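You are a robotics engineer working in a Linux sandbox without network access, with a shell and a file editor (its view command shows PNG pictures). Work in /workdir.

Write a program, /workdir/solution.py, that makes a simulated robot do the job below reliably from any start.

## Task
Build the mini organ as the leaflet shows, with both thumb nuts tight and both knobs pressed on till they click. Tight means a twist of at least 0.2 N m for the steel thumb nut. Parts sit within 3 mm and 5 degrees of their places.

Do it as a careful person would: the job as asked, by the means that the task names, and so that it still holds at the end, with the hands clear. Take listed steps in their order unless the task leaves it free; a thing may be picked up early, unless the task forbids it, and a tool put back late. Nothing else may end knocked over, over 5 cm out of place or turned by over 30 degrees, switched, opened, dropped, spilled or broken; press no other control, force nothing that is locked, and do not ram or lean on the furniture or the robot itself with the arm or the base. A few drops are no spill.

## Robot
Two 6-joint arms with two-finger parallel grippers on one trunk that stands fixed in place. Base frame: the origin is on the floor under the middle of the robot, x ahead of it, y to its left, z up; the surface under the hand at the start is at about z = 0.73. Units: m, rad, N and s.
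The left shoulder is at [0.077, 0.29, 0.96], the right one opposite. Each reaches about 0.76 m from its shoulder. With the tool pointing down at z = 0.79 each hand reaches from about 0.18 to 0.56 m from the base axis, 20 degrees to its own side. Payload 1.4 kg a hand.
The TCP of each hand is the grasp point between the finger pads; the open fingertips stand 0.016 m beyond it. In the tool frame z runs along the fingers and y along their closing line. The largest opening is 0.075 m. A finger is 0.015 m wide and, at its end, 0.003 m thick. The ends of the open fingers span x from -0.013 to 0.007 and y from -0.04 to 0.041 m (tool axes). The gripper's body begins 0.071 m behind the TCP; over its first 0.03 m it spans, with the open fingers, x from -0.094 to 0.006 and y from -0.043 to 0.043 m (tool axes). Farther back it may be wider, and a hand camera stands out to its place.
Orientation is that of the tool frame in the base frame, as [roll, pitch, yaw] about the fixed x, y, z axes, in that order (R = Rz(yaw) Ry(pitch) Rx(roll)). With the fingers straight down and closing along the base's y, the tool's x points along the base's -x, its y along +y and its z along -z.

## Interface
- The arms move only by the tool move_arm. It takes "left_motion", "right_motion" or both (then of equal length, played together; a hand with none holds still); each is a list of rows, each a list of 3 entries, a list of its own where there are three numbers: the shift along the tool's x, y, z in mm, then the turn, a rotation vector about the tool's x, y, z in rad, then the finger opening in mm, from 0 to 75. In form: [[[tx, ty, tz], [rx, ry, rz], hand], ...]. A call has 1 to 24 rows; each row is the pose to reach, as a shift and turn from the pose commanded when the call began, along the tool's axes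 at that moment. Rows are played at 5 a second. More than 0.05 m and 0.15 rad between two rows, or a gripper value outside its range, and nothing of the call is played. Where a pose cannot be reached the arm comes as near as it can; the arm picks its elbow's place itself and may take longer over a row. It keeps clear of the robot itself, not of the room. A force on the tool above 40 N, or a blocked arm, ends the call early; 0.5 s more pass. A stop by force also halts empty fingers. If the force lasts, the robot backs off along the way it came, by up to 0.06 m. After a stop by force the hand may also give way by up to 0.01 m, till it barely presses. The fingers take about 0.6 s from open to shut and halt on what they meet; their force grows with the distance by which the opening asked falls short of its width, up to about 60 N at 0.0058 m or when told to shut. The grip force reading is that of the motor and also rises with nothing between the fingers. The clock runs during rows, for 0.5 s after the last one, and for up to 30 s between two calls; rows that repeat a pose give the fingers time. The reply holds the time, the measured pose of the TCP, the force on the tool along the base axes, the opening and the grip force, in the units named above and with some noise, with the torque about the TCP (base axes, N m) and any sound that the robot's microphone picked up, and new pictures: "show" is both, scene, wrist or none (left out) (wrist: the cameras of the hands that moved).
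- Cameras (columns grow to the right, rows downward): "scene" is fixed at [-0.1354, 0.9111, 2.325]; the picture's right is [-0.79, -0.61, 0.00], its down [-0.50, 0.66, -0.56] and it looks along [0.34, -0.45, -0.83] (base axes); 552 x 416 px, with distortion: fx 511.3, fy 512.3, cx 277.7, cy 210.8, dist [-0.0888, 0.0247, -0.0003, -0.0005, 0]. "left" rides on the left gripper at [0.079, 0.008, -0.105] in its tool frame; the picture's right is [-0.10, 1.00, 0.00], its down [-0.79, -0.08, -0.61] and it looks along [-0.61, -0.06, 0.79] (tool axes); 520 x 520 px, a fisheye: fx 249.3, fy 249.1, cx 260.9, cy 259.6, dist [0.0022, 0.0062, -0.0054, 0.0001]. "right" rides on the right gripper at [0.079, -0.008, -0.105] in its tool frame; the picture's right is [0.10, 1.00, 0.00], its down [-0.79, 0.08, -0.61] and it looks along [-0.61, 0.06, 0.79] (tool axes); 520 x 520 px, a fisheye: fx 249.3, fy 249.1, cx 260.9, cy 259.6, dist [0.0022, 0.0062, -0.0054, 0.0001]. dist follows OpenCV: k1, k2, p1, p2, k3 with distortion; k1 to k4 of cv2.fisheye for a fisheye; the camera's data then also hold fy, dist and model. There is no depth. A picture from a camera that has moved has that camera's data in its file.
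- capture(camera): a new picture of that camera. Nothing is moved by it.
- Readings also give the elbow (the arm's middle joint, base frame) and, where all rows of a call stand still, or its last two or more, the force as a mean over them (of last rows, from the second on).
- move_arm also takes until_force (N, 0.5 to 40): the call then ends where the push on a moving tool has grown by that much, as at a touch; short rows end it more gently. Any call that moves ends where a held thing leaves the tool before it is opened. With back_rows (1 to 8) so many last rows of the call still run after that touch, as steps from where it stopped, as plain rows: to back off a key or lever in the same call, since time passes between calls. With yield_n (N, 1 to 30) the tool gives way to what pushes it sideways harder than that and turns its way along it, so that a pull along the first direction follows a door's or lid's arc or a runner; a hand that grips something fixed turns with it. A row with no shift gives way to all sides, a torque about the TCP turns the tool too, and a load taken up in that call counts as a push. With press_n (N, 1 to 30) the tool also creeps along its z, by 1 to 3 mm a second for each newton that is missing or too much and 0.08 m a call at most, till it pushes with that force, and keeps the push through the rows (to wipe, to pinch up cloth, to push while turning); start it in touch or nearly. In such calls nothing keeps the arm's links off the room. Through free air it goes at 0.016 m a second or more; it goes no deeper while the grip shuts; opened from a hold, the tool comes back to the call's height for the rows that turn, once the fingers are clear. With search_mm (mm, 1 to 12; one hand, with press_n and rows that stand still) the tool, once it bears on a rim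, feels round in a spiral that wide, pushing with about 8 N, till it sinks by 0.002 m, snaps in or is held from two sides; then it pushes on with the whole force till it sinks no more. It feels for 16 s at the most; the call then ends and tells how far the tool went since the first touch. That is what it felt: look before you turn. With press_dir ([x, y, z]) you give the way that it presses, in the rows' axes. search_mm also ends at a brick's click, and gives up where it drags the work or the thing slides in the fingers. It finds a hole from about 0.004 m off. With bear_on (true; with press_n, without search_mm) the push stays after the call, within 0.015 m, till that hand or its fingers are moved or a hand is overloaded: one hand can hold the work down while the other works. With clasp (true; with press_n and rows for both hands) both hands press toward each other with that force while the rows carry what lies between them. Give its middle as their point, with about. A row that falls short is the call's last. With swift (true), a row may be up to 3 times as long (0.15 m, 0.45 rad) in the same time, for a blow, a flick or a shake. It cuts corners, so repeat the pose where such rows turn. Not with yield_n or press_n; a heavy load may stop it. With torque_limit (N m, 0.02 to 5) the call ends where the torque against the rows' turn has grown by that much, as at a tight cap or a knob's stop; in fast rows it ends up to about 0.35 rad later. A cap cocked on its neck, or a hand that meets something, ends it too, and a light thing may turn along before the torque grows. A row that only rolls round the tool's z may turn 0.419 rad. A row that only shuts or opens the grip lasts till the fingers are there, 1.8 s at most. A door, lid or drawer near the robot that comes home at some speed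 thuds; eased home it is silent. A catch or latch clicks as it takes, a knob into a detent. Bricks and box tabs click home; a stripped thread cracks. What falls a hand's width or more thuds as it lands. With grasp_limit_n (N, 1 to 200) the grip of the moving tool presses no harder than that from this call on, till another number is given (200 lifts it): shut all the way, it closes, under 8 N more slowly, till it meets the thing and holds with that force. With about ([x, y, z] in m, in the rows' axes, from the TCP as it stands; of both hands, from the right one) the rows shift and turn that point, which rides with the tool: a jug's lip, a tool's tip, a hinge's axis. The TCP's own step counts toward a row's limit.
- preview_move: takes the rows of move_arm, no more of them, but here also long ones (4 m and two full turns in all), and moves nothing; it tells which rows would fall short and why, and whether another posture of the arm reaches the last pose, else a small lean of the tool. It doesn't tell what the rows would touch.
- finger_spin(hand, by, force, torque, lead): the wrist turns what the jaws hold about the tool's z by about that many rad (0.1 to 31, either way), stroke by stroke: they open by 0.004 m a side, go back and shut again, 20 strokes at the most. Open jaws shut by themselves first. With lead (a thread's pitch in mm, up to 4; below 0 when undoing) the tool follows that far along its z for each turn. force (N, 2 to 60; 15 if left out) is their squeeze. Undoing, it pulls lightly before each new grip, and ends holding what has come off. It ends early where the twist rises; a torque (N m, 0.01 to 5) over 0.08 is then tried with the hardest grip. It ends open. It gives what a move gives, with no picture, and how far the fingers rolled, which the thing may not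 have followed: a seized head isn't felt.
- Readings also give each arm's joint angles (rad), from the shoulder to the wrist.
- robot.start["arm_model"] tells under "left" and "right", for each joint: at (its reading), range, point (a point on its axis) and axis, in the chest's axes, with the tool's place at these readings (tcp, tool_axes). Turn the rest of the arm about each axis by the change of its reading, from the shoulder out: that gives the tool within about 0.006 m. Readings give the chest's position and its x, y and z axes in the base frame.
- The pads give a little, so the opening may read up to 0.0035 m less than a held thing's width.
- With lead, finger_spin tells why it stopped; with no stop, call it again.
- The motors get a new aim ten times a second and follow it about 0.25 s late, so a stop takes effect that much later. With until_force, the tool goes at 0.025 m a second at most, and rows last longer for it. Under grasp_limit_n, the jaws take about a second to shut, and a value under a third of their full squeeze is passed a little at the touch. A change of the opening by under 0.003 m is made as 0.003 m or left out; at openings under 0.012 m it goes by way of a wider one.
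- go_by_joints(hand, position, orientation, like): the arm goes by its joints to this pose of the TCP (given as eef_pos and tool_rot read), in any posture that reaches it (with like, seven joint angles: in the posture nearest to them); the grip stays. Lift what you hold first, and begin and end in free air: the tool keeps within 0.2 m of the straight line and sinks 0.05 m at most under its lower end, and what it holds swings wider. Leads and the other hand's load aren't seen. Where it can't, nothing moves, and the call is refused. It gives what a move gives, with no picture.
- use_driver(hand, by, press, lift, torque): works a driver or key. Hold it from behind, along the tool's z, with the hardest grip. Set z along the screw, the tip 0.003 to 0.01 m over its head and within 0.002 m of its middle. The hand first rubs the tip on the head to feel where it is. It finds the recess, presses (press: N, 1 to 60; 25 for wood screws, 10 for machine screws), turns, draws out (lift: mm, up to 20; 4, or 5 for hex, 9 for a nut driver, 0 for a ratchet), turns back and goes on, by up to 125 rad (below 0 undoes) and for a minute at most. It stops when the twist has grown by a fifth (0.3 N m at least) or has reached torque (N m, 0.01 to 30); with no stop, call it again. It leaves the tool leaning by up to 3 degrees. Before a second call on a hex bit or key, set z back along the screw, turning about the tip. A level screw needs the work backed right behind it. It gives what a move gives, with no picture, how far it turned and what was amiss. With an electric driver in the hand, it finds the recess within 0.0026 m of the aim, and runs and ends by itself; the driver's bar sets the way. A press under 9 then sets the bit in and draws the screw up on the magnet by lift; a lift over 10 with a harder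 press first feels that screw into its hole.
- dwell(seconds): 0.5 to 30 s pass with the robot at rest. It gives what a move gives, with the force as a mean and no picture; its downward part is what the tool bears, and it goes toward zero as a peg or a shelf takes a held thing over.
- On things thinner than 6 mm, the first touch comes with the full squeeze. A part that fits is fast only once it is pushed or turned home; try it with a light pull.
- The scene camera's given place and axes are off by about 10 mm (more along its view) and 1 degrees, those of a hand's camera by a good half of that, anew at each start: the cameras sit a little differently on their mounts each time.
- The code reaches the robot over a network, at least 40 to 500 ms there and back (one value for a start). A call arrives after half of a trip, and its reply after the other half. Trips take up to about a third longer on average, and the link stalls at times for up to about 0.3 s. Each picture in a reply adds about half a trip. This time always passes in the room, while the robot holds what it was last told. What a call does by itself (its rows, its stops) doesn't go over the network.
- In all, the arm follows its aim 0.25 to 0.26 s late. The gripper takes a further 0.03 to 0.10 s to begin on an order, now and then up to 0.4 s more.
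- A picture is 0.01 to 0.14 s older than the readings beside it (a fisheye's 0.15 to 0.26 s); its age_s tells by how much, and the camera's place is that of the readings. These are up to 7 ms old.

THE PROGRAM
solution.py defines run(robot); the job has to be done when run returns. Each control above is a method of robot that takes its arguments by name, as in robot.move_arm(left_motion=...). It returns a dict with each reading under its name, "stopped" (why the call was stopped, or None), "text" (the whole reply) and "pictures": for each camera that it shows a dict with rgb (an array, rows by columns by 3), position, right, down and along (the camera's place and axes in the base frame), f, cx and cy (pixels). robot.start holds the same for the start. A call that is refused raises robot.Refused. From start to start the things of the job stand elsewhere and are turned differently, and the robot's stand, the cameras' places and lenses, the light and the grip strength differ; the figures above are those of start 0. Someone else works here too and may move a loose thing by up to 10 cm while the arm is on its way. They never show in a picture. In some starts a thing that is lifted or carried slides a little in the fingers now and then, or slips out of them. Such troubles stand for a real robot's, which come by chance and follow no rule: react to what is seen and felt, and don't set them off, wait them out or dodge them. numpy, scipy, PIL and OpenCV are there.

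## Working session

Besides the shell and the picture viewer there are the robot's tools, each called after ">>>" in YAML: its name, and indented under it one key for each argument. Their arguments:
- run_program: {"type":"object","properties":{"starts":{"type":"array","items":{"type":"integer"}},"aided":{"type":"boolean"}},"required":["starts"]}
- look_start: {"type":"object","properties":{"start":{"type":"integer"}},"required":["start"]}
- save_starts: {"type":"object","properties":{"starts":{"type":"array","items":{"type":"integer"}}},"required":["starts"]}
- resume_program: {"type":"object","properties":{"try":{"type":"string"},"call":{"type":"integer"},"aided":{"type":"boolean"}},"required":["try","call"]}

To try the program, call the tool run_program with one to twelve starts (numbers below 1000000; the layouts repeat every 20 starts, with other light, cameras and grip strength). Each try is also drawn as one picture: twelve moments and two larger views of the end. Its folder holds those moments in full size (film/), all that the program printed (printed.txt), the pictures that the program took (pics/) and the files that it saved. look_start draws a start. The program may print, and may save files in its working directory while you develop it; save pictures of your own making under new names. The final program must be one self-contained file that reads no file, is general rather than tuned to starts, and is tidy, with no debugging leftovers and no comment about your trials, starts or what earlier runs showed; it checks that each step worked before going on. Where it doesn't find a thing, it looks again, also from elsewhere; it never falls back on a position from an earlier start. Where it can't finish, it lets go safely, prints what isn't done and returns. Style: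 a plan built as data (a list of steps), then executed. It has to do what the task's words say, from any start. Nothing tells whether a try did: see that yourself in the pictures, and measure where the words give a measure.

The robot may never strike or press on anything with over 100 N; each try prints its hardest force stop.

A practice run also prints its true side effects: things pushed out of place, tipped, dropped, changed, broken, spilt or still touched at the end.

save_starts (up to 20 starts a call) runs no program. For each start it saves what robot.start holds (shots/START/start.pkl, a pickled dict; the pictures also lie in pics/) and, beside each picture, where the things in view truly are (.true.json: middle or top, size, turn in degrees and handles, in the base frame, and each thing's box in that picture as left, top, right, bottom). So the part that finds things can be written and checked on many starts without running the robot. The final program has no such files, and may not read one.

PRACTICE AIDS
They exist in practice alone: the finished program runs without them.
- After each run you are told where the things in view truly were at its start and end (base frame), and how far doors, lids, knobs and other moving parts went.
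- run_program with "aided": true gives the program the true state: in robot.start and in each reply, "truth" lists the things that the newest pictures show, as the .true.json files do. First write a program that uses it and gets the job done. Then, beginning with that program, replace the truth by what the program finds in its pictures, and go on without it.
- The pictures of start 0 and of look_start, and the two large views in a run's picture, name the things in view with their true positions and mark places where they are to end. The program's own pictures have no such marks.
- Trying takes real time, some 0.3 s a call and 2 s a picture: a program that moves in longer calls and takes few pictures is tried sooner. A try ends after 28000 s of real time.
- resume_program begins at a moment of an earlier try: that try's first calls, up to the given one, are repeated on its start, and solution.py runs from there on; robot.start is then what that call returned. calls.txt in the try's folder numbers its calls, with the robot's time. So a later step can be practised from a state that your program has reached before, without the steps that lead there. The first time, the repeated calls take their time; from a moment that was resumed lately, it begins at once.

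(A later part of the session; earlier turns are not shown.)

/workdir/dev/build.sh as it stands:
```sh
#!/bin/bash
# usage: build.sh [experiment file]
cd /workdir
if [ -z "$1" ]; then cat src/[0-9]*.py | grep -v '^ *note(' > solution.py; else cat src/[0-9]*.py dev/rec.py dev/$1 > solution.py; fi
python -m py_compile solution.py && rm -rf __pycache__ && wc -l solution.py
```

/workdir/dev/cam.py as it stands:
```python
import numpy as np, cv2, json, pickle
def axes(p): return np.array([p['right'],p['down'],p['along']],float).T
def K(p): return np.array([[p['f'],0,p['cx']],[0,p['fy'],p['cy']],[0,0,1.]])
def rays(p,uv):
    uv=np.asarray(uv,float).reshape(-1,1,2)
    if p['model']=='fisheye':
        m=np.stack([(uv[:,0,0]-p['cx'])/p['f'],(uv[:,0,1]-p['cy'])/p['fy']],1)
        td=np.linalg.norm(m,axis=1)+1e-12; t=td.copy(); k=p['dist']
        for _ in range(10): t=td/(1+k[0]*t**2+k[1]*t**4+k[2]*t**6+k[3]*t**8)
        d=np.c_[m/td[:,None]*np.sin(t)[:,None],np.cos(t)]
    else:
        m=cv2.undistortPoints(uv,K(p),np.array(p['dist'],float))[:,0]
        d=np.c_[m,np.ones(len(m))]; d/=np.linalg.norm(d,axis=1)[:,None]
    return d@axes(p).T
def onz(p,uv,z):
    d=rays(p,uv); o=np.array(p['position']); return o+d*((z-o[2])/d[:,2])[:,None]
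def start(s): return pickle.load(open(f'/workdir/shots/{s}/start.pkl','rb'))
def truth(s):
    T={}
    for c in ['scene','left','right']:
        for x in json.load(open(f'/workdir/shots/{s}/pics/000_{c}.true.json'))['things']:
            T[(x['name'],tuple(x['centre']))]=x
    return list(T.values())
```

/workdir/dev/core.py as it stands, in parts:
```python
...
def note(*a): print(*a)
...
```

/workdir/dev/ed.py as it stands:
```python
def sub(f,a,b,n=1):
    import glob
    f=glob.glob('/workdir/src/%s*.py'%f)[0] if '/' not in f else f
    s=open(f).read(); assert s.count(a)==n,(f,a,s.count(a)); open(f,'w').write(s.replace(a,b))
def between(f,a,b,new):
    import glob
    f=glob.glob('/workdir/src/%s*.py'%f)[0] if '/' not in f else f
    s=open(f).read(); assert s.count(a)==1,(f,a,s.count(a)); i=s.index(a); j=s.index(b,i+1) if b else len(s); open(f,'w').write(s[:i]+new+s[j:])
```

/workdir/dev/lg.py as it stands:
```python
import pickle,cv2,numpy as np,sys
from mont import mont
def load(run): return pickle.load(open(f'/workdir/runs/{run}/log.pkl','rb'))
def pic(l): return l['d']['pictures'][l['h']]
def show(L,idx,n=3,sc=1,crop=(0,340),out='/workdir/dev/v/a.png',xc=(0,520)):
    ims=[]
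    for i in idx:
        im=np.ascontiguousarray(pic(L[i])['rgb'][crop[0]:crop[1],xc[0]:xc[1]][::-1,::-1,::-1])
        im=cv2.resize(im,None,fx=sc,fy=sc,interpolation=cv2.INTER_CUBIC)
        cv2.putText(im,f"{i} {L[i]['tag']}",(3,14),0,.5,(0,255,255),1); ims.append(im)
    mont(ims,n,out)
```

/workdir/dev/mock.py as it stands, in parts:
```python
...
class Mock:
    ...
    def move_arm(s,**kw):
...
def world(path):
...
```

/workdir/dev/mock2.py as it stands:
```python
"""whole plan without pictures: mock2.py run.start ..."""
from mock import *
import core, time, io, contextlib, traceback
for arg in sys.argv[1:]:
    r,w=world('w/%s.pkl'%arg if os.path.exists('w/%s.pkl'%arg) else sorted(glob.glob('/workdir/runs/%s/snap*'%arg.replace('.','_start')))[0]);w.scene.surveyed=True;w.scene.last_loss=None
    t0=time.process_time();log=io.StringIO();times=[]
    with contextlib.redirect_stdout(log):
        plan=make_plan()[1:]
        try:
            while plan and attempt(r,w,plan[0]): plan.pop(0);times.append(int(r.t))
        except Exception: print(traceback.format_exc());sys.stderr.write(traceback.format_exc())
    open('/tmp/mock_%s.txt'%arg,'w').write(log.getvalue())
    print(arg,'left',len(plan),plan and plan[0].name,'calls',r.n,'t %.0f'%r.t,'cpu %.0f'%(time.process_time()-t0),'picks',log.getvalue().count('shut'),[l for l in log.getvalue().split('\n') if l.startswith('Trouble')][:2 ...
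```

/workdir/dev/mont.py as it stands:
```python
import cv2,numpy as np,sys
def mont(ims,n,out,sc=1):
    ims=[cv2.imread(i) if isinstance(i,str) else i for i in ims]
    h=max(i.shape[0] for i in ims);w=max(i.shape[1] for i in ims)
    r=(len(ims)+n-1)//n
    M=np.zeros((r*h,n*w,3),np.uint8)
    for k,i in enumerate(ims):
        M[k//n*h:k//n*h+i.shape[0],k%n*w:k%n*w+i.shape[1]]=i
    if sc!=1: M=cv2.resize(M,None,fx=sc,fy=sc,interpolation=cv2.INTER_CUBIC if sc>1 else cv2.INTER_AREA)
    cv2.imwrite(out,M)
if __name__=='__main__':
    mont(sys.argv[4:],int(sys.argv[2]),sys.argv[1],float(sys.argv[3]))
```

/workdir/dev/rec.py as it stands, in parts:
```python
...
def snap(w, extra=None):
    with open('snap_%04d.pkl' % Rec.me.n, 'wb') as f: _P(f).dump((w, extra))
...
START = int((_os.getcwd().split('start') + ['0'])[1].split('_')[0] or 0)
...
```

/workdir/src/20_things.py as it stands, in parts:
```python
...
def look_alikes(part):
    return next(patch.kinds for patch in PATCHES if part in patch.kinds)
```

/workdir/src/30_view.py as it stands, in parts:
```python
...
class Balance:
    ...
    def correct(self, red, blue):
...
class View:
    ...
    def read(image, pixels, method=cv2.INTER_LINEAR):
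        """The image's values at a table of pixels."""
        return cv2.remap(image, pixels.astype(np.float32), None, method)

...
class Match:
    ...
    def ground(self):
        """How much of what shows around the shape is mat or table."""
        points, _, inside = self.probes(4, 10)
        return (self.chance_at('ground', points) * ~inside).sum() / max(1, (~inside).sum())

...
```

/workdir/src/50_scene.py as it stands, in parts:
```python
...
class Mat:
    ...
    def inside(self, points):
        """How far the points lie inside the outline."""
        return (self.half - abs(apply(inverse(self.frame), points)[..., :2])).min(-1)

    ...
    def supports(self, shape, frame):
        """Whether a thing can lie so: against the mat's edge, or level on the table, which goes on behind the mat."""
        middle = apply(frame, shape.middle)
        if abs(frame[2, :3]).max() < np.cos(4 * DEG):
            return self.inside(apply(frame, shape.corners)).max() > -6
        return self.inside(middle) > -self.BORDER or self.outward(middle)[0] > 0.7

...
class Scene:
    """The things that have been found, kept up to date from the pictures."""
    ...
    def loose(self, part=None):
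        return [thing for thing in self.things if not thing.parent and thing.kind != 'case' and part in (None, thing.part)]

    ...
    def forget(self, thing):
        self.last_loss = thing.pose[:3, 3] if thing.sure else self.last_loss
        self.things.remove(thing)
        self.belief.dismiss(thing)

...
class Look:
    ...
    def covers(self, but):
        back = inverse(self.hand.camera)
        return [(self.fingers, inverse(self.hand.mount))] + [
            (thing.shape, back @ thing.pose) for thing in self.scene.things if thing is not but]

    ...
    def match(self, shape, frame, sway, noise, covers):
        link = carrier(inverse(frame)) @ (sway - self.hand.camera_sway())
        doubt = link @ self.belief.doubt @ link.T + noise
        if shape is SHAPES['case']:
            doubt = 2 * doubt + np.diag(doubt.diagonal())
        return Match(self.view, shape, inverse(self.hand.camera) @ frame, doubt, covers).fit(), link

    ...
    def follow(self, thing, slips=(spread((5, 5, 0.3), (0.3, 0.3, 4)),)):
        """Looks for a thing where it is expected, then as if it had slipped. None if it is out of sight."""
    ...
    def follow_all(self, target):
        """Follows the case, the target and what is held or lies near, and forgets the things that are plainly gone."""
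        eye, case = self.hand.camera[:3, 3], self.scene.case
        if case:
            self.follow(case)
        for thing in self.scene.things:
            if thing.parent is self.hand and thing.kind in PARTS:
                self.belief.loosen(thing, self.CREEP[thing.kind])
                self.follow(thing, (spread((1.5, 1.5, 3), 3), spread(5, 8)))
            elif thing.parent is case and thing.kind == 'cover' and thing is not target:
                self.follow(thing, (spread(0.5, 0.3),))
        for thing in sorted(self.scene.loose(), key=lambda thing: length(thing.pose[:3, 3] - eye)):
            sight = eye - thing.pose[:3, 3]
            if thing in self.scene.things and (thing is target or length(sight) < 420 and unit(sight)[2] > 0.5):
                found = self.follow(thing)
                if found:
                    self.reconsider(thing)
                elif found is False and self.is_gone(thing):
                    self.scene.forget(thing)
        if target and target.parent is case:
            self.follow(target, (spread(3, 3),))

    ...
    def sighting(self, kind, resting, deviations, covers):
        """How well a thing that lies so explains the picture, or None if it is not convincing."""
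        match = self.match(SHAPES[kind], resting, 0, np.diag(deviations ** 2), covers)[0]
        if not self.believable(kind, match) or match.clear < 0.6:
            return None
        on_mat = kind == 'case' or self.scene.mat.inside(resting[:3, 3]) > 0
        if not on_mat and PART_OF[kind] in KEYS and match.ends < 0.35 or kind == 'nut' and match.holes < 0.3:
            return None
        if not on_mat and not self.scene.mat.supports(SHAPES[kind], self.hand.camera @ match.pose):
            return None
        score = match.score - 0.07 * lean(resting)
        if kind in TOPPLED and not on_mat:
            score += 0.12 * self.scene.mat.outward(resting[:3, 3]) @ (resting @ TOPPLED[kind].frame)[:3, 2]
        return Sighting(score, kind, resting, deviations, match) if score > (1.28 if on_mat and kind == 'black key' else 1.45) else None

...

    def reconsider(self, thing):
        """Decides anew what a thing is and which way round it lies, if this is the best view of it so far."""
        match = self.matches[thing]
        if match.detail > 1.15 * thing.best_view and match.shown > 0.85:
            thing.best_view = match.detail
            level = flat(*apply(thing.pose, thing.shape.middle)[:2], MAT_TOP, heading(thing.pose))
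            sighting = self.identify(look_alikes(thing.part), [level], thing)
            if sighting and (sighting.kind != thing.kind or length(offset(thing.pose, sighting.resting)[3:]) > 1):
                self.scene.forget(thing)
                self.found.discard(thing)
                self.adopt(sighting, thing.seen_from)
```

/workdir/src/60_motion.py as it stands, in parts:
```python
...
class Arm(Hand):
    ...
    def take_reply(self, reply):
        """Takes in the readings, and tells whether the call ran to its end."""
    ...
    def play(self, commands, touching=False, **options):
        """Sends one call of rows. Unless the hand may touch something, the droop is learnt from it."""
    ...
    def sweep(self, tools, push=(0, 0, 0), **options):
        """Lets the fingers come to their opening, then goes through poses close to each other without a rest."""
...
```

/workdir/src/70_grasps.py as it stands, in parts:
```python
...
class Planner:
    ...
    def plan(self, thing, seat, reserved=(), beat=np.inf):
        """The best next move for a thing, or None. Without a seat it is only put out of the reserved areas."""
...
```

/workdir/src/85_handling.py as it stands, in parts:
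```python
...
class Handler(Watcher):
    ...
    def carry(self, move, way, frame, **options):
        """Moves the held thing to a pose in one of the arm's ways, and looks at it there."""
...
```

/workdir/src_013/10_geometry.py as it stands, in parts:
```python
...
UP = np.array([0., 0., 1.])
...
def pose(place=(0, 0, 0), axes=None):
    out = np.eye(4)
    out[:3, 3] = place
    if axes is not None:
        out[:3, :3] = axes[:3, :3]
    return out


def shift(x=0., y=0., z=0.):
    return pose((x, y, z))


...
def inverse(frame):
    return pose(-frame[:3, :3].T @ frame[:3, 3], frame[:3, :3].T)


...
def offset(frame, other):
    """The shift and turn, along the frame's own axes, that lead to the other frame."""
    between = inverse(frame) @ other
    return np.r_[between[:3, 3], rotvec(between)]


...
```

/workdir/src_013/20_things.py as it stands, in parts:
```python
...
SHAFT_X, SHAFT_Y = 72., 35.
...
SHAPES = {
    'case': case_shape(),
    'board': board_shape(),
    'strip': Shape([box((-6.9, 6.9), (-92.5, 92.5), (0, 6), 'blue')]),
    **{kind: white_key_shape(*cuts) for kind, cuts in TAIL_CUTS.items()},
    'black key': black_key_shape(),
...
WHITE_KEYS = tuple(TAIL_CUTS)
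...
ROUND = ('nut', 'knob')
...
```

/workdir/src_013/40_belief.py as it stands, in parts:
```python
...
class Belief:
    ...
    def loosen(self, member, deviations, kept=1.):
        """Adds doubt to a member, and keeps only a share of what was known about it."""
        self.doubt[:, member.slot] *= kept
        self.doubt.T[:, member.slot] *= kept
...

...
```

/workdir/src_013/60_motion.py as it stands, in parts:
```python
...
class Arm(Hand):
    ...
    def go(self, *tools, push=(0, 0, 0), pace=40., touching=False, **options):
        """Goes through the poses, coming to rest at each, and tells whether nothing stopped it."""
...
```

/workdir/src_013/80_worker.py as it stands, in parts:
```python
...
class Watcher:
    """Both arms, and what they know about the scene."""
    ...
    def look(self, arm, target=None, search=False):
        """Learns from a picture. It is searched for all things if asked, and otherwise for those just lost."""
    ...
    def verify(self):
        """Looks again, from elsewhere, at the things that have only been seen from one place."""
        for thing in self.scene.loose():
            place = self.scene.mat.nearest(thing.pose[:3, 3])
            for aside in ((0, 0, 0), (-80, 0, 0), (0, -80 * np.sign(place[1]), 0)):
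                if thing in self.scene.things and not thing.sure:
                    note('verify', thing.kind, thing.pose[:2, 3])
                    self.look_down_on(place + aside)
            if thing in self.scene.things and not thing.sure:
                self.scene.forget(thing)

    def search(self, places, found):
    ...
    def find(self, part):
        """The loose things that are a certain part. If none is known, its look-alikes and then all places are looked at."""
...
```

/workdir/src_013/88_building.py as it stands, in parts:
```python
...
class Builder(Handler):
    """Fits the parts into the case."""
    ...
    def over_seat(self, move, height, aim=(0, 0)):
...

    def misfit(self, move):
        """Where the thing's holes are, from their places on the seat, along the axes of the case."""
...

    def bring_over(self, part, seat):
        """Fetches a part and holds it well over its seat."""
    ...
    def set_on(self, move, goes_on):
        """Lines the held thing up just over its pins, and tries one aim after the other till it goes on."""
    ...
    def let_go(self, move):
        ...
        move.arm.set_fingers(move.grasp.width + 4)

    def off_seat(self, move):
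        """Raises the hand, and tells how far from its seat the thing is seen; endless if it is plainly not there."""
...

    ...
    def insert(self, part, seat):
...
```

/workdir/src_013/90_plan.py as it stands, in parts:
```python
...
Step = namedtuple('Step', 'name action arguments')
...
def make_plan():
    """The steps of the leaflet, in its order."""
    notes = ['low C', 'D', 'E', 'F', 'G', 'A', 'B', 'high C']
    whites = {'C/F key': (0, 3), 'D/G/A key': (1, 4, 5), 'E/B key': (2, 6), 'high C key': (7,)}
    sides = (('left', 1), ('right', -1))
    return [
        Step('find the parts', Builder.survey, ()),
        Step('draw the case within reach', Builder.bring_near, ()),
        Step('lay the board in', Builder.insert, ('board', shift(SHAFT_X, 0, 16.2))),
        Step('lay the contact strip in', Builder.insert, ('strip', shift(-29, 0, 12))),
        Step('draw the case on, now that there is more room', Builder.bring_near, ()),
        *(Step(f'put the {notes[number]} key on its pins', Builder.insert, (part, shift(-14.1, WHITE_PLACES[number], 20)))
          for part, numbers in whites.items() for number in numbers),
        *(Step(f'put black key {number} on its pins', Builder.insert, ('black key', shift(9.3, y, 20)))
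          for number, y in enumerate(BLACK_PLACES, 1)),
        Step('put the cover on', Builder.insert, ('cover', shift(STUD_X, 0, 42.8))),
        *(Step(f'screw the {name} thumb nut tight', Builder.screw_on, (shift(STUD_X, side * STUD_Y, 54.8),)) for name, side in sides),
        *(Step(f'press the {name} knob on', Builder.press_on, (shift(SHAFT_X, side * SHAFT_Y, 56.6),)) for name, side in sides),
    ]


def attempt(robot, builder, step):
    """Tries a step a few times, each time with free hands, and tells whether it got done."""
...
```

```bash
cd /workdir/dev; grep -n "black key" ../runs/013_start58/notes.txt | grep -v pick | cut -c1-150 | head -30; python v.py -s 1.3 -n 3 013.58:17,19,39,42 013.42:17,18 >/dev/null
```

```text
3:  3    12 things + ['C/F key', 'D/G/A key', 'C/F key', 'D/G/A key', 'strip', 'board', 'black key', 'nut'] - []
8: 11    52 things + ['black key'] - []
9: 12    57 things + ['black key', 'black key', 'black key'] - []
13: 18    84 things + ['D/G/A key on its left side', 'black key'] - []
23: 30   120 PLAN ('black key', [370.0, -80.0], 'left', 'cost 3.6', [0.0, 0.0, 18.0], 'pitch 10', [432.0, 472.0])
195:242   605 things + [] - ['black key']
291:361   897 STEP put black key 1 on its pins
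292:361   897 PLAN ('black key', [431.0, 472.0], 'left', 'cost 0.0', [0.0, 0.0, 18.0], 'pitch 5', False)
303:376   931 SEATED black key True [-0.5 -0.   1.4 -0.2 -0.4  0.7]
304:376   931 STEP put black key 2 on its pins
305:376   931 PLAN ('black key', [385.0, -151.0], 'right', 'cost 0.7', [0.0, 0.0, 19.0], 'pitch 20', False)
313:385   956 NOT ON black key [ 2.6  1.6 20.6  2.6  1.8 20.1]
317:389   963 NOT ON black key [ 1.3  1.1 20.5  1.3  0.9 19.9]
320:392   968 NOT ON black key [ 2.8  2.1 20.4  2.8  2.3 19.9]
324:396   975 NOT ON black key [-0.1  2.3 21.1 -0.1  2.  20.3]
327:399   980 NOT ON black key [ 1.4  3.3 21.   1.4  3.3 20.6]
334:408   996 SEATED black key True [-0.3 -1.  -0.1  0.5 -0.9  0.2]
335:408   996 STEP put black key 3 on its pins
336:408   996 PLAN ('black key', [386.0, -296.0], 'right', 'cost 0.3', [0.0, 0.0, 18.0], 'pitch 10', False)
346:419  1023 NOT ON black key [-1.6  0.2  4.  -1.6  0.2  5.3]
350:423  1030 NOT ON black key [ 0.8  0.8 22.1  0.8  0.6 21.7]
355:428  1039 NOT ON black key [ 2.5  0.8 21.8  2.5  0.5 21.7]
361:434  1049 NOT ON black key [-1.   0.6 16.8 -1.   0.5 17.4]
366:441  1062 SEATED black key True [-0.2 -0.2  1.2  0.2 -0.7 -1.3]
367:441  1062 STEP put black key 4 on its pins
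368:441  1062 PLAN ('black key', [403.0, -347.0], 'right', 'cost 0.0', [0.0, 0.0, 18.0], 'pitch 5', False)
379:454  1093 SEATED black key True [-0.6 -0.4  1.3  0.  -0.4 -0. ]
380:454  1093 STEP put black key 5 on its pins
381:454  1093 PLAN ('black key', [385.0, -207.0], 'right', 'cost 2.2', [0.0, 0.0, 18.0], 'pitch 5', [384.0, -200.0])
386:463  1119 PLAN ('black key', [384.0, -200.0], 'right', 'cost 0.0', [0.0, 0.0, 18.0], 'pitch 5', False)
```

View /workdir/dev/v/a.png

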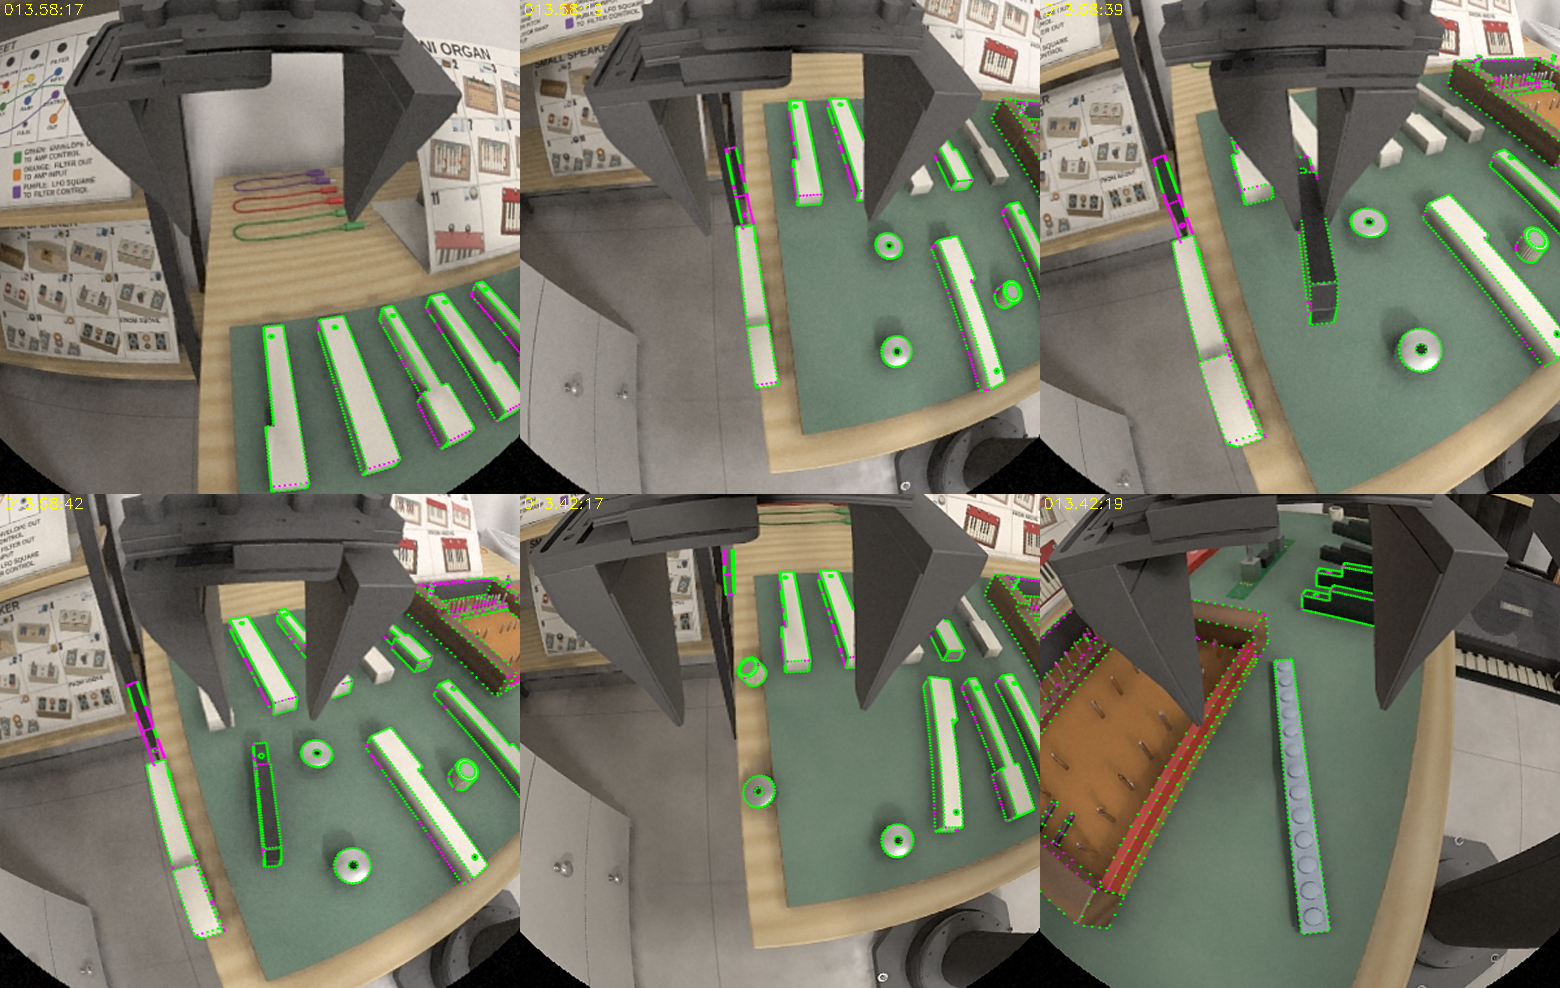

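```bash
cd /workdir/dev; cat > e23.py <<'EOF'
from ed import *
sub('50',"""        if not on_mat and not self.scene.mat.supports(SHAPES[kind], self.hand.camera @ match.pose):
""","""        if not on_mat and (match.ground() < 0.3 or not self.scene.mat.supports(SHAPES[kind], self.hand.camera @ match.pose)):
""")
sub('50',"""                if found:
                    self.reconsider(thing)
""","""                if found:
                    self.check_ends(thing)
                    self.reconsider(thing)
""")
sub('50',"""    def reconsider(self, thing):
""",'''    def check_ends(self, thing):
        """Moves a long thing along its length, if it fits clearly better there."""
        slide = np.zeros(3) if thing.part in ROUND else self.matches[thing].slide()
        sighting = slide.any() and self.sighting(thing.kind, thing.pose @ shift(*slide), Scene.FLAT / 2, self.covers(thing))
        if sighting and sighting.match.score > self.matches[thing].score + 0.12:
            thing.correct(np.r_[slide, 0, 0, 0])
            self.belief.loosen(thing, Scene.FLAT)
            self.follow(thing)

    def reconsider(self, thing):
''')
sub('80','''        """Looks again, from elsewhere, at the things that have only been seen from one place."""
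''','''        """Looks again, from elsewhere, at what has only been seen from one place. Of too many, those off the mat go."""
''')
sub('80',"""            if thing in self.scene.things and not thing.sure:
                self.scene.forget(thing)
""","""            if thing in self.scene.things and not thing.sure:
                self.scene.forget(thing)
        for thing in sorted(self.scene.loose(), key=lambda thing: len(thing.seen_from)):
            if self.scene.mat.inside(thing.pose[:3, 3]) < 0 < sum(map(self.scene.surplus, look_alikes(thing.part))):
                self.scene.forget(thing)
""")
sub('90',"shift(SHAFT_X, side * SHAFT_Y, 56.6)","shift(SHAFT_X + 0.8, side * SHAFT_Y, 56.6)")
EOF
python e23.py; time python mock2.py 012.3 013.49 013.48 013.52 013.54 1 11
```

```text
012.3 left 0 [] calls 384 t 1029 cpu 35 picks 26 []
013.49 left 0 [] calls 362 t 976 cpu 50 picks 24 []
013.48 left 0 [] calls 399 t 1088 cpu 64 picks 28 []
013.52 left 0 [] calls 402 t 1095 cpu 50 picks 29 []
013.54 left 0 [] calls 399 t 1057 cpu 55 picks 28 []Traceback (most recent call last):
  File "/workdir/dev/mock2.py", line 5, in <module>
    r,w=world('w/%s.pkl'%arg if os.path.exists('w/%s.pkl'%arg) else sorted(glob.glob('/workdir/runs/%s/snap*'%arg.replace('.','_start')))[0]);w.scene.surveyed=True;w.scene.last_loss=None
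        ~~~~~^^^^^^^^^^^^^^^^^^^^^^^^^^^^^^^^^^^^^^^^^^^^^^^^^^^^^^^^^^^^^^^^^^^^^^^^^^^^^^^^^^^^^^^^^^^^^^^^^^^^^^^^^^^^^^^^^^^^^^^^^^^^^^^^
  File "/workdir/dev/mock.py", line 33, in world
    r.attach(w);w.last_move=None
    ~~~~~~~~^^^
  File "/workdir/dev/mock.py", line 9, in attach
    def attach(s,w): s.w=w;s.d=dict(w.arms[0].reply);s.cmd={a.name:a.command for a in w.arms}
                               ~~~~^^^^^^^^^^^^^^^^^
TypeError: 'NoneType' object is not iterable

real	4m15.831s
user	4m14.736s
sys	0m0.952s
```

```bash
cd /workdir/dev; cat > x6.py <<'EOF'
def spiral(r0,r1,d0,d1,per=6):
    return [((r*np.cos(n*2*np.pi/per),r*np.sin(n*2*np.pi/per)),d) for n,(r,d) in enumerate(zip(np.linspace(r0,r1,21),np.linspace(d0,d1,21)))]
def zig(a,b,d0,d1,sw=0):
    return [((a*(-1)**(n//2),y)[::-1 if sw else 1],d) for n,(y,d) in enumerate(zip(np.linspace(-b,b,21),np.linspace(d0,d1,21)))]
RUBS=dict(S1=spiral(2,6,2,4),S2=spiral(3,9,2,5),Z1=zig(7,4,2,4),S3=spiral(3,10,5,7))
def trials(w,move,names):
    arm=move.arm;kind=move.thing.kind;entry=w.ENTRIES[kind][0];rg=np.random.default_rng(START)
    for name in names:
        a=rg.uniform(0,6.3);aim=2.6*np.array([np.cos(a),np.sin(a)])*(name!='0')
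        for h in (4,3,2.5):
            w.carry(move,arm.go,w.over_seat(move,entry+h,aim))
            if abs(w.misfit(move)[:,:2]-aim).max()<.9: break
        pre=w.misfit(move)[0]
        w.carry(move,arm.go,w.over_seat(move,entry-6,aim),touching=True);m0=w.misfit(move)[0];m1=None
        if m0[2]>entry-3:
            if name=='search':
                d=arm.robot.move_arm(**{arm.name+'_motion':[[[0,0,0],[0,0,0],0]]*3},press_n=6,search_mm=6,press_dir=(arm.pose[:3,:3].T@-UP).tolist(),show='wrist')
                note('SEARCH',d['text'][:400].replace('\n',' | '));arm.take_reply(d);arm.command=arm.reading;arm.trail=np.zeros(6);w.look(arm)
                note('RESULT',kind,name,aim,pre,m0,w.misfit(move)[0])
                p0=arm.reading;arm.play([arm.command],touching=True);note('still',offset(p0,arm.reading))
                return
            if name in RUBS:
                arm.sweep([w.over_seat(move,entry-d,aim+p)@inverse(move.thing.local) for p,d in RUBS[name]])
                w.carry(move,arm.go,w.over_seat(move,entry-7,aim),touching=True);m1=w.misfit(move)[0]
        note('RESULT',kind,name,aim,pre,m0,m1)
        arm.go(shift(z=entry+7-w.misfit(move)[:,2].mean())@arm.pose,touching=True)
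def experiment(r):
    w=Builder(r);plan=make_plan();by={s.name:s for s in plan}
    def do(s):
        note('STEP',s.name);ok=attempt(r,w,s);snap(w);note('OK' if ok else 'FAILED',s.name)
    _find=w.find
    w.__class__.find0=Watcher.find
    w.__class__.find=lambda s,part: sorted(Watcher.find(s,part),key=lambda t:t.pose[0,3]-500*(t is getattr(s.last_move,'thing',0)))[:1]
    def test(w,part,seat,names):
        move=w.bring_over(part,seat);trials(w,move,names)
        if part!='knob': w.set_on(move,w.lower)
        w.let_go(move);w.off_seat(move)
    for s in plan[:4]: do(s)
    if START%20==1:
        k=min((t for t in w.scene.loose() if t.part in WHITE_KEYS),key=lambda t:t.pose[0,3]).part
        do([s for s in plan if s.arguments and isinstance(s.arguments[0],str) and s.arguments[0]==k][0])
    do(Step('black',test,(*by['put black key 3 on its pins'].arguments,['0','0']+list(RUBS)*2)))
    do(by['put the cover on'])
    do(Step('knob',test,('knob',by['press the left knob on'].arguments[0],['0','0']+list(RUBS)*2+['search'])))
ATTEMPTS=2
EOF
cat > /tmp/mk6.py <<'EOF'
import sys;sys.path.insert(0,'/workdir/dev')
from mock import *
import core
r,w=world(sorted(glob.glob('/workdir/runs/013_start49/snap*'))[0]);START=1
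exec(open('x6.py').read());snap=lambda *a:0
Builder.survey=lambda s:0
_B=Builder;Builder=lambda r:w
experiment(r);print('done',r.n,r.t)
EOF
python /tmp/mk6.py | tail -8; ./build.sh x6.py
```

```text
carry TT [-0.1 -0.   0.3 -0.   0.   0. ] at [-2.9 -2.3 13.7  0.   0.  -0.1]
carry TT [-0.1 -0.   0.3 -0.   0.   0. ] at [-1.8 -3.4 12.9 -0.1 -0.  -0.2]
carry TT [-0.1 -0.   0.3 -0.   0.   0. ] at [-0.7 -1.4 11.6  0.1  0.   0.1]
carry TT [-0.1 -0.   0.3 -0.   0.   0. ] at [-1.2 -1.2  2.5  0.2  0.1  0.1]
RESULT knob search [ 0.1 -2.6] [ 0.  -1.5 11.6] [-0.4 -1.6  2.5] None
SEATED knob True [0. 0. 0. 0. 0. 0.]
OK knob
done 184 406.40000000000055
2396 solution.py
```

>>> run_program:
  starts: [1,48,49,52,54,11]

```text
start 1: the program ran to its end; ended at 676 s after 262 calls; force stops 0; side effects: piano knob0 is still touched; picture: runs/015_start1/film.png
truly, at the start (base frame, m): mini organ case middle [0.393, 0.077, 0.769], turned -90.0 degrees; loose white key middle [0.443, 0.314, 0.746], turned -91.0 degrees; loose white key middle [0.267, 0.314, 0.746], turned -90.0 degrees; loose white key middle [0.515, 0.482, 0.746], turned -72.0 degrees; loose white key middle [0.206, 0.182, 0.746], turned 180.0 degrees; loose white key middle [0.542, 0.367, 0.745], turned 96.0 degrees; loose white key middle [0.443, 0.258, 0.746], turned -89.0 degrees; loose white key middle [0.267, 0.371, 0.746], turned -92.0 degrees; loose white key middle [0.399, 0.421, 0.746], turned 165.0 degrees; loose black key middle [0.27, -0.086, 0.751], turned -93.0 degrees; loose black key middle [0.243, -0.145, 0.751], turned -89.0 degrees; loose black key middle [0.243, -0.194, 0.751], turned -91.0 degrees; loose black key middle [0.28, -0.239, 0.751], turned 106.0 degrees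; loose black key middle [0.217, -0.335, 0.751], turned -48.0 degrees; contact strip middle [0.238, 0.077, 0.742], turned -90.0 degrees; encoder circuit board middle [0.36, -0.168, 0.763], turned -90.0 degrees
truly, at the end (base frame, m): mini organ case middle [0.365, 0.066, 0.769], turned -91.0 degrees; loose white key middle [0.443, 0.314, 0.746], turned -91.0 degrees; loose white key middle [0.267, 0.314, 0.746], turned -90.0 degrees; loose white key middle [0.515, 0.482, 0.746], turned -72.0 degrees; loose white key middle [0.354, 0.149, 0.764], turned -92.0 degrees; loose white key middle [0.543, 0.363, 0.745], turned 98.0 degrees; loose white key middle [0.443, 0.258, 0.746], turned -89.0 degrees; loose white key middle [0.267, 0.371, 0.746], turned -92.0 degrees; loose white key middle [0.399, 0.421, 0.746], turned 165.0 degrees; loose black key middle [0.271, -0.086, 0.751], turned -93.0 degrees; loose black key middle [0.243, -0.145, 0.751], turned -89.0 degrees; loose black key middle [0.243, -0.194, 0.751], turned -91.0 degrees; loose black key middle [0.28, -0.239, 0.751], turned 106.0 degrees; loose black key middle [0.374, 0.067, 0.769], turned -92.0 degrees; contact strip middle [0.336, 0.068, 0.752], turned -91.0 degrees; encoder circuit board middle [0.438, 0.064, 0.777], turned -91.0 degrees
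Trouble with "put the low C key on its pins": the C/F key has slipped out of the fingers
calls 262 t 676.1 cpu 71

start 48: the program ran to its end; ended at 807 s after 334 calls; force stops 0; side effects: none; picture: runs/015_start48/film.png
truly, at the start (base frame, m): mini organ case middle [0.385, 0.073, 0.769], turned -90.0 degrees; loose white key middle [0.435, 0.31, 0.746], turned -91.0 degrees; loose white key middle [0.259, 0.31, 0.746], turned -90.0 degrees; loose white key middle [0.433, 0.485, 0.746], turned 66.0 degrees; loose white key middle [0.238, 0.237, 0.746], turned -98.0 degrees; loose white key middle [0.433, 0.366, 0.746], turned 83.0 degrees; loose white key middle [0.435, 0.254, 0.746], turned -89.0 degrees; loose white key middle [0.259, 0.366, 0.746], turned -92.0 degrees; loose white key middle [0.435, 0.422, 0.746], turned -90.0 degrees; loose black key middle [0.187, 0.114, 0.751], turned 21.0 degrees; loose black key middle [0.264, -0.137, 0.751], turned -130.0 degrees; loose black key middle [0.212, -0.297, 0.751], turned 91.0 degrees; loose black key middle [0.236, -0.246, 0.751], turned -88.0 degrees; loose black key middle [0.351, -0.296, 0.751], turned -100.0 degrees; contact strip middle [0.23, 0.073, 0.742], turned -90.0 degrees; encoder circuit board middle [0.345, -0.194, 0.763], turned 103.0 degrees
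truly, at the end (base frame, m): mini organ case middle [0.385, 0.073, 0.769], turned -90.0 degrees; loose white key middle [0.435, 0.31, 0.746], turned -91.0 degrees; loose white key middle [0.259, 0.31, 0.746], turned -90.0 degrees; loose white key middle [0.433, 0.485, 0.746], turned 66.0 degrees; loose white key middle [0.238, 0.237, 0.746], turned -98.0 degrees; loose white key middle [0.433, 0.366, 0.746], turned 83.0 degrees; loose white key middle [0.435, 0.253, 0.746], turned -89.0 degrees; loose white key middle [0.259, 0.366, 0.746], turned -92.0 degrees; loose white key middle [0.435, 0.422, 0.746], turned -90.0 degrees; loose black key middle [0.394, 0.072, 0.769], turned -90.0 degrees; loose black key middle [0.264, -0.137, 0.751], turned -130.0 degrees; loose black key middle [0.212, -0.297, 0.751], turned 91.0 degrees; loose black key middle [0.236, -0.246, 0.751], turned -88.0 degrees; loose black key middle [0.351, -0.296, 0.751], turned -100.0 degrees; contact strip middle [0.357, 0.074, 0.752], turned -90.0 degrees; encoder circuit board middle [0.457, 0.072, 0.777], turned 90.0 degrees
Trouble with "black": the black key does not go on
calls 334 t 807.1 cpu 86

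start 49: the program ran to its end; ended at 530 s after 206 calls; force stops 0; side effects: piano knob0 is still touched; picture: runs/015_start49/film.png
truly, at the start (base frame, m): mini organ case middle [0.399, 0.069, 0.769], turned -90.0 degrees; loose white key middle [0.449, 0.306, 0.746], turned -91.0 degrees; loose white key middle [0.273, 0.306, 0.746], turned -90.0 degrees; loose white key middle [0.4, 0.479, 0.746], turned 70.0 degrees; loose white key middle [0.273, 0.249, 0.746], turned -88.0 degrees; loose white key middle [0.449, 0.362, 0.746], turned -88.0 degrees; loose white key middle [0.449, 0.25, 0.746], turned -89.0 degrees; loose white key middle [0.273, 0.362, 0.746], turned -91.0 degrees; loose white key middle [0.448, 0.418, 0.746], turned -90.0 degrees; loose black key middle [0.197, 0.091, 0.751], turned 179.0 degrees; loose black key middle [0.325, -0.346, 0.751], turned -85.0 degrees; loose black key middle [0.318, -0.252, 0.751], turned 1.0 degrees; loose black key middle [0.301, -0.132, 0.751], turned -28.0 degrees; loose black key middle [0.411, -0.228, 0.751], turned -7.0 degrees; contact strip middle [0.24, -0.009, 0.742], turned 94.0 degrees; encoder circuit board middle [0.368, -0.176, 0.763], turned -90.0 degrees
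truly, at the end (base frame, m): mini organ case middle [0.362, 0.067, 0.769], turned -91.0 degrees; loose white key middle [0.449, 0.306, 0.746], turned -91.0 degrees; loose white key middle [0.273, 0.306, 0.746], turned -90.0 degrees; loose white key middle [0.4, 0.479, 0.746], turned 70.0 degrees; loose white key middle [0.273, 0.249, 0.746], turned -88.0 degrees; loose white key middle [0.449, 0.362, 0.746], turned -88.0 degrees; loose white key middle [0.449, 0.25, 0.746], turned -89.0 degrees; loose white key middle [0.273, 0.362, 0.746], turned -91.0 degrees; loose white key middle [0.449, 0.418, 0.746], turned -90.0 degrees; loose black key middle [0.37, 0.066, 0.769], turned -91.0 degrees; loose black key middle [0.325, -0.346, 0.751], turned -85.0 degrees; loose black key middle [0.318, -0.252, 0.751], turned 1.0 degrees; loose black key middle [0.301, -0.132, 0.751], turned -28.0 degrees; loose black key middle [0.411, -0.228, 0.751], turned -7.0 degrees; contact strip middle [0.333, 0.067, 0.752], turned 89.0 degrees; encoder circuit board middle [0.434, 0.066, 0.777], turned -91.0 degrees
calls 206 t 530.2 cpu 61

start 52: the program ran to its end; ended at 589 s after 237 calls; force stops 0; side effects: piano knob0 is still touched; picture: runs/015_start52/film.png
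truly, at the start (base frame, m): mini organ case middle [0.385, 0.023, 0.769], turned -90.0 degrees; loose white key middle [0.435, 0.26, 0.746], turned -91.0 degrees; loose white key middle [0.259, 0.26, 0.746], turned -90.0 degrees; loose white key middle [0.436, 0.442, 0.746], turned 94.0 degrees; loose white key middle [0.24, 0.209, 0.746], turned 102.0 degrees; loose white key middle [0.435, 0.315, 0.746], turned -88.0 degrees; loose white key middle [0.435, 0.204, 0.746], turned -89.0 degrees; loose white key middle [0.234, 0.325, 0.746], turned 74.0 degrees; loose white key middle [0.487, 0.364, 0.746], turned 90.0 degrees; loose black key middle [0.236, -0.152, 0.751], turned -92.0 degrees; loose black key middle [0.219, -0.292, 0.751], turned -73.0 degrees; loose black key middle [0.236, -0.248, 0.751], turned -91.0 degrees; loose black key middle [0.229, -0.39, 0.751], turned 91.0 degrees; loose black key middle [0.403, -0.215, 0.751], turned 7.0 degrees; contact strip middle [0.23, 0.023, 0.742], turned -90.0 degrees; encoder circuit board middle [0.342, -0.293, 0.763], turned 92.0 degrees
truly, at the end (base frame, m): mini organ case middle [0.348, 0.009, 0.769], turned -91.0 degrees; loose white key middle [0.435, 0.26, 0.746], turned -91.0 degrees; loose white key middle [0.259, 0.26, 0.746], turned -90.0 degrees; loose white key middle [0.436, 0.442, 0.746], turned 93.0 degrees; loose white key middle [0.24, 0.209, 0.746], turned 102.0 degrees; loose white key middle [0.435, 0.315, 0.746], turned -89.0 degrees; loose white key middle [0.435, 0.203, 0.746], turned -89.0 degrees; loose white key middle [0.234, 0.325, 0.746], turned 73.0 degrees; loose white key middle [0.487, 0.364, 0.746], turned 90.0 degrees; loose black key middle [0.236, -0.152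, 0.751], turned -92.0 degrees; loose black key middle [0.357, 0.009, 0.769], turned -91.0 degrees; loose black key middle [0.236, -0.248, 0.751], turned -91.0 degrees; loose black key middle [0.229, -0.39, 0.751], turned 91.0 degrees; loose black key middle [0.403, -0.215, 0.751], turned 7.0 degrees; contact strip middle [0.318, 0.009, 0.752], turned -91.0 degrees; encoder circuit board middle [0.42, 0.008, 0.777], turned 89.0 degrees
calls 237 t 589.0 cpu 66

start 54: the program ran to its end; ended at 554 s after 205 calls; force stops 0; side effects: none; picture: runs/015_start54/film.png
truly, at the start (base frame, m): mini organ case middle [0.385, -0.027, 0.769], turned -90.0 degrees; loose white key middle [0.435, 0.21, 0.746], turned -91.0 degrees; loose white key middle [0.259, 0.21, 0.746], turned -90.0 degrees; loose white key middle [0.462, 0.421, 0.742], turned -87.0 degrees; loose white key middle [0.259, 0.154, 0.746], turned -88.0 degrees; loose white key middle [0.435, 0.265, 0.746], turned -88.0 degrees; loose white key middle [0.435, 0.154, 0.746], turned -89.0 degrees; loose white key middle [0.281, 0.289, 0.746], turned -64.0 degrees; loose white key middle [0.498, 0.335, 0.746], turned 89.0 degrees; loose black key middle [0.236, -0.202, 0.751], turned -92.0 degrees; loose black key middle [0.236, -0.25, 0.751], turned -89.0 degrees; loose black key middle [0.236, -0.298, 0.751], turned -91.0 degrees; loose black key middle [0.31, -0.428, 0.751], turned -11.0 degrees; loose black key middle [0.215, -0.425, 0.751], turned 38.0 degrees; contact strip middle [0.231, -0.089, 0.742], turned -110.0 degrees; encoder circuit board middle [0.353, -0.272, 0.763], turned -90.0 degrees
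truly, at the end (base frame, m): mini organ case middle [0.385, -0.027, 0.769], turned -90.0 degrees; loose white key middle [0.435, 0.21, 0.746], turned -91.0 degrees; loose white key middle [0.259, 0.21, 0.746], turned -90.0 degrees; loose white key middle [0.462, 0.422, 0.742], turned -86.0 degrees; loose white key middle [0.259, 0.154, 0.746], turned -88.0 degrees; loose white key middle [0.435, 0.265, 0.746], turned -89.0 degrees; loose white key middle [0.435, 0.154, 0.746], turned -89.0 degrees; loose white key middle [0.281, 0.289, 0.746], turned -64.0 degrees; loose white key middle [0.498, 0.335, 0.746], turned 89.0 degrees; loose black key middle [0.236, -0.202, 0.751], turned -92.0 degrees; loose black key middle [0.236, -0.25, 0.751], turned -89.0 degrees; loose black key middle [0.236, -0.298, 0.751], turned -91.0 degrees; loose black key middle [0.31, -0.428, 0.751], turned -10.0 degrees; loose black key middle [0.394, -0.027, 0.769], turned -90.0 degrees; contact strip middle [0.356, -0.028, 0.752], turned -90.0 degrees; encoder circuit board middle [0.458, -0.028, 0.777], turned -90.0 degrees
calls 205 t 554.0 cpu 62

start 11: the program ran to its end; ended at 586 s after 216 calls; force stops 0; side effects: none; picture: runs/015_start11/film.png
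truly, at the start (base frame, m): mini organ case middle [0.385, 0.123, 0.769], turned -90.0 degrees; loose white key middle [0.435, 0.36, 0.746], turned -91.0 degrees; loose white key middle [0.259, 0.36, 0.746], turned -90.0 degrees; loose white key middle [0.435, 0.528, 0.746], turned -92.0 degrees; loose white key middle [0.259, 0.304, 0.746], turned -88.0 degrees; loose white key middle [0.435, 0.415, 0.746], turned -88.0 degrees; loose white key middle [0.435, 0.304, 0.746], turned -89.0 degrees; loose white key middle [0.259, 0.416, 0.746], turned -92.0 degrees; loose white key middle [0.435, 0.472, 0.746], turned -90.0 degrees; loose black key middle [0.222, 0.051, 0.751], turned 80.0 degrees; loose black key middle [0.236, -0.1, 0.751], turned -89.0 degrees; loose black key middle [0.236, -0.148, 0.751], turned -91.0 degrees; loose black key middle [0.227, -0.29, 0.751], turned -46.0 degrees; loose black key middle [0.32, -0.302, 0.751], turned -118.0 degrees; contact strip middle [0.219, 0.19, 0.742], turned -115.0 degrees; encoder circuit board middle [0.353, -0.122, 0.763], turned -90.0 degrees
truly, at the end (base frame, m): mini organ case middle [0.357, 0.099, 0.769], turned -90.0 degrees; loose white key middle [0.435, 0.36, 0.746], turned -91.0 degrees; loose white key middle [0.259, 0.36, 0.746], turned -90.0 degrees; loose white key middle [0.435, 0.528, 0.746], turned -92.0 degrees; loose white key middle [0.259, 0.304, 0.746], turned -88.0 degrees; loose white key middle [0.435, 0.415, 0.746], turned -88.0 degrees; loose white key middle [0.435, 0.304, 0.746], turned -89.0 degrees; loose white key middle [0.259, 0.416, 0.746], turned -92.0 degrees; loose white key middle [0.435, 0.472, 0.746], turned -90.0 degrees; loose black key middle [0.286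, 0.472, 0.751], turned 74.0 degrees; loose black key middle [0.236, -0.1, 0.751], turned -89.0 degrees; loose black key middle [0.236, -0.148, 0.751], turned -91.0 degrees; loose black key middle [0.366, 0.099, 0.769], turned -90.0 degrees; loose black key middle [0.32, -0.302, 0.751], turned -118.0 degrees; contact strip middle [0.328, 0.1, 0.752], turned -90.0 degrees; encoder circuit board middle [0.429, 0.099, 0.777], turned -90.0 degrees
calls 216 t 586.0 cpu 55
```

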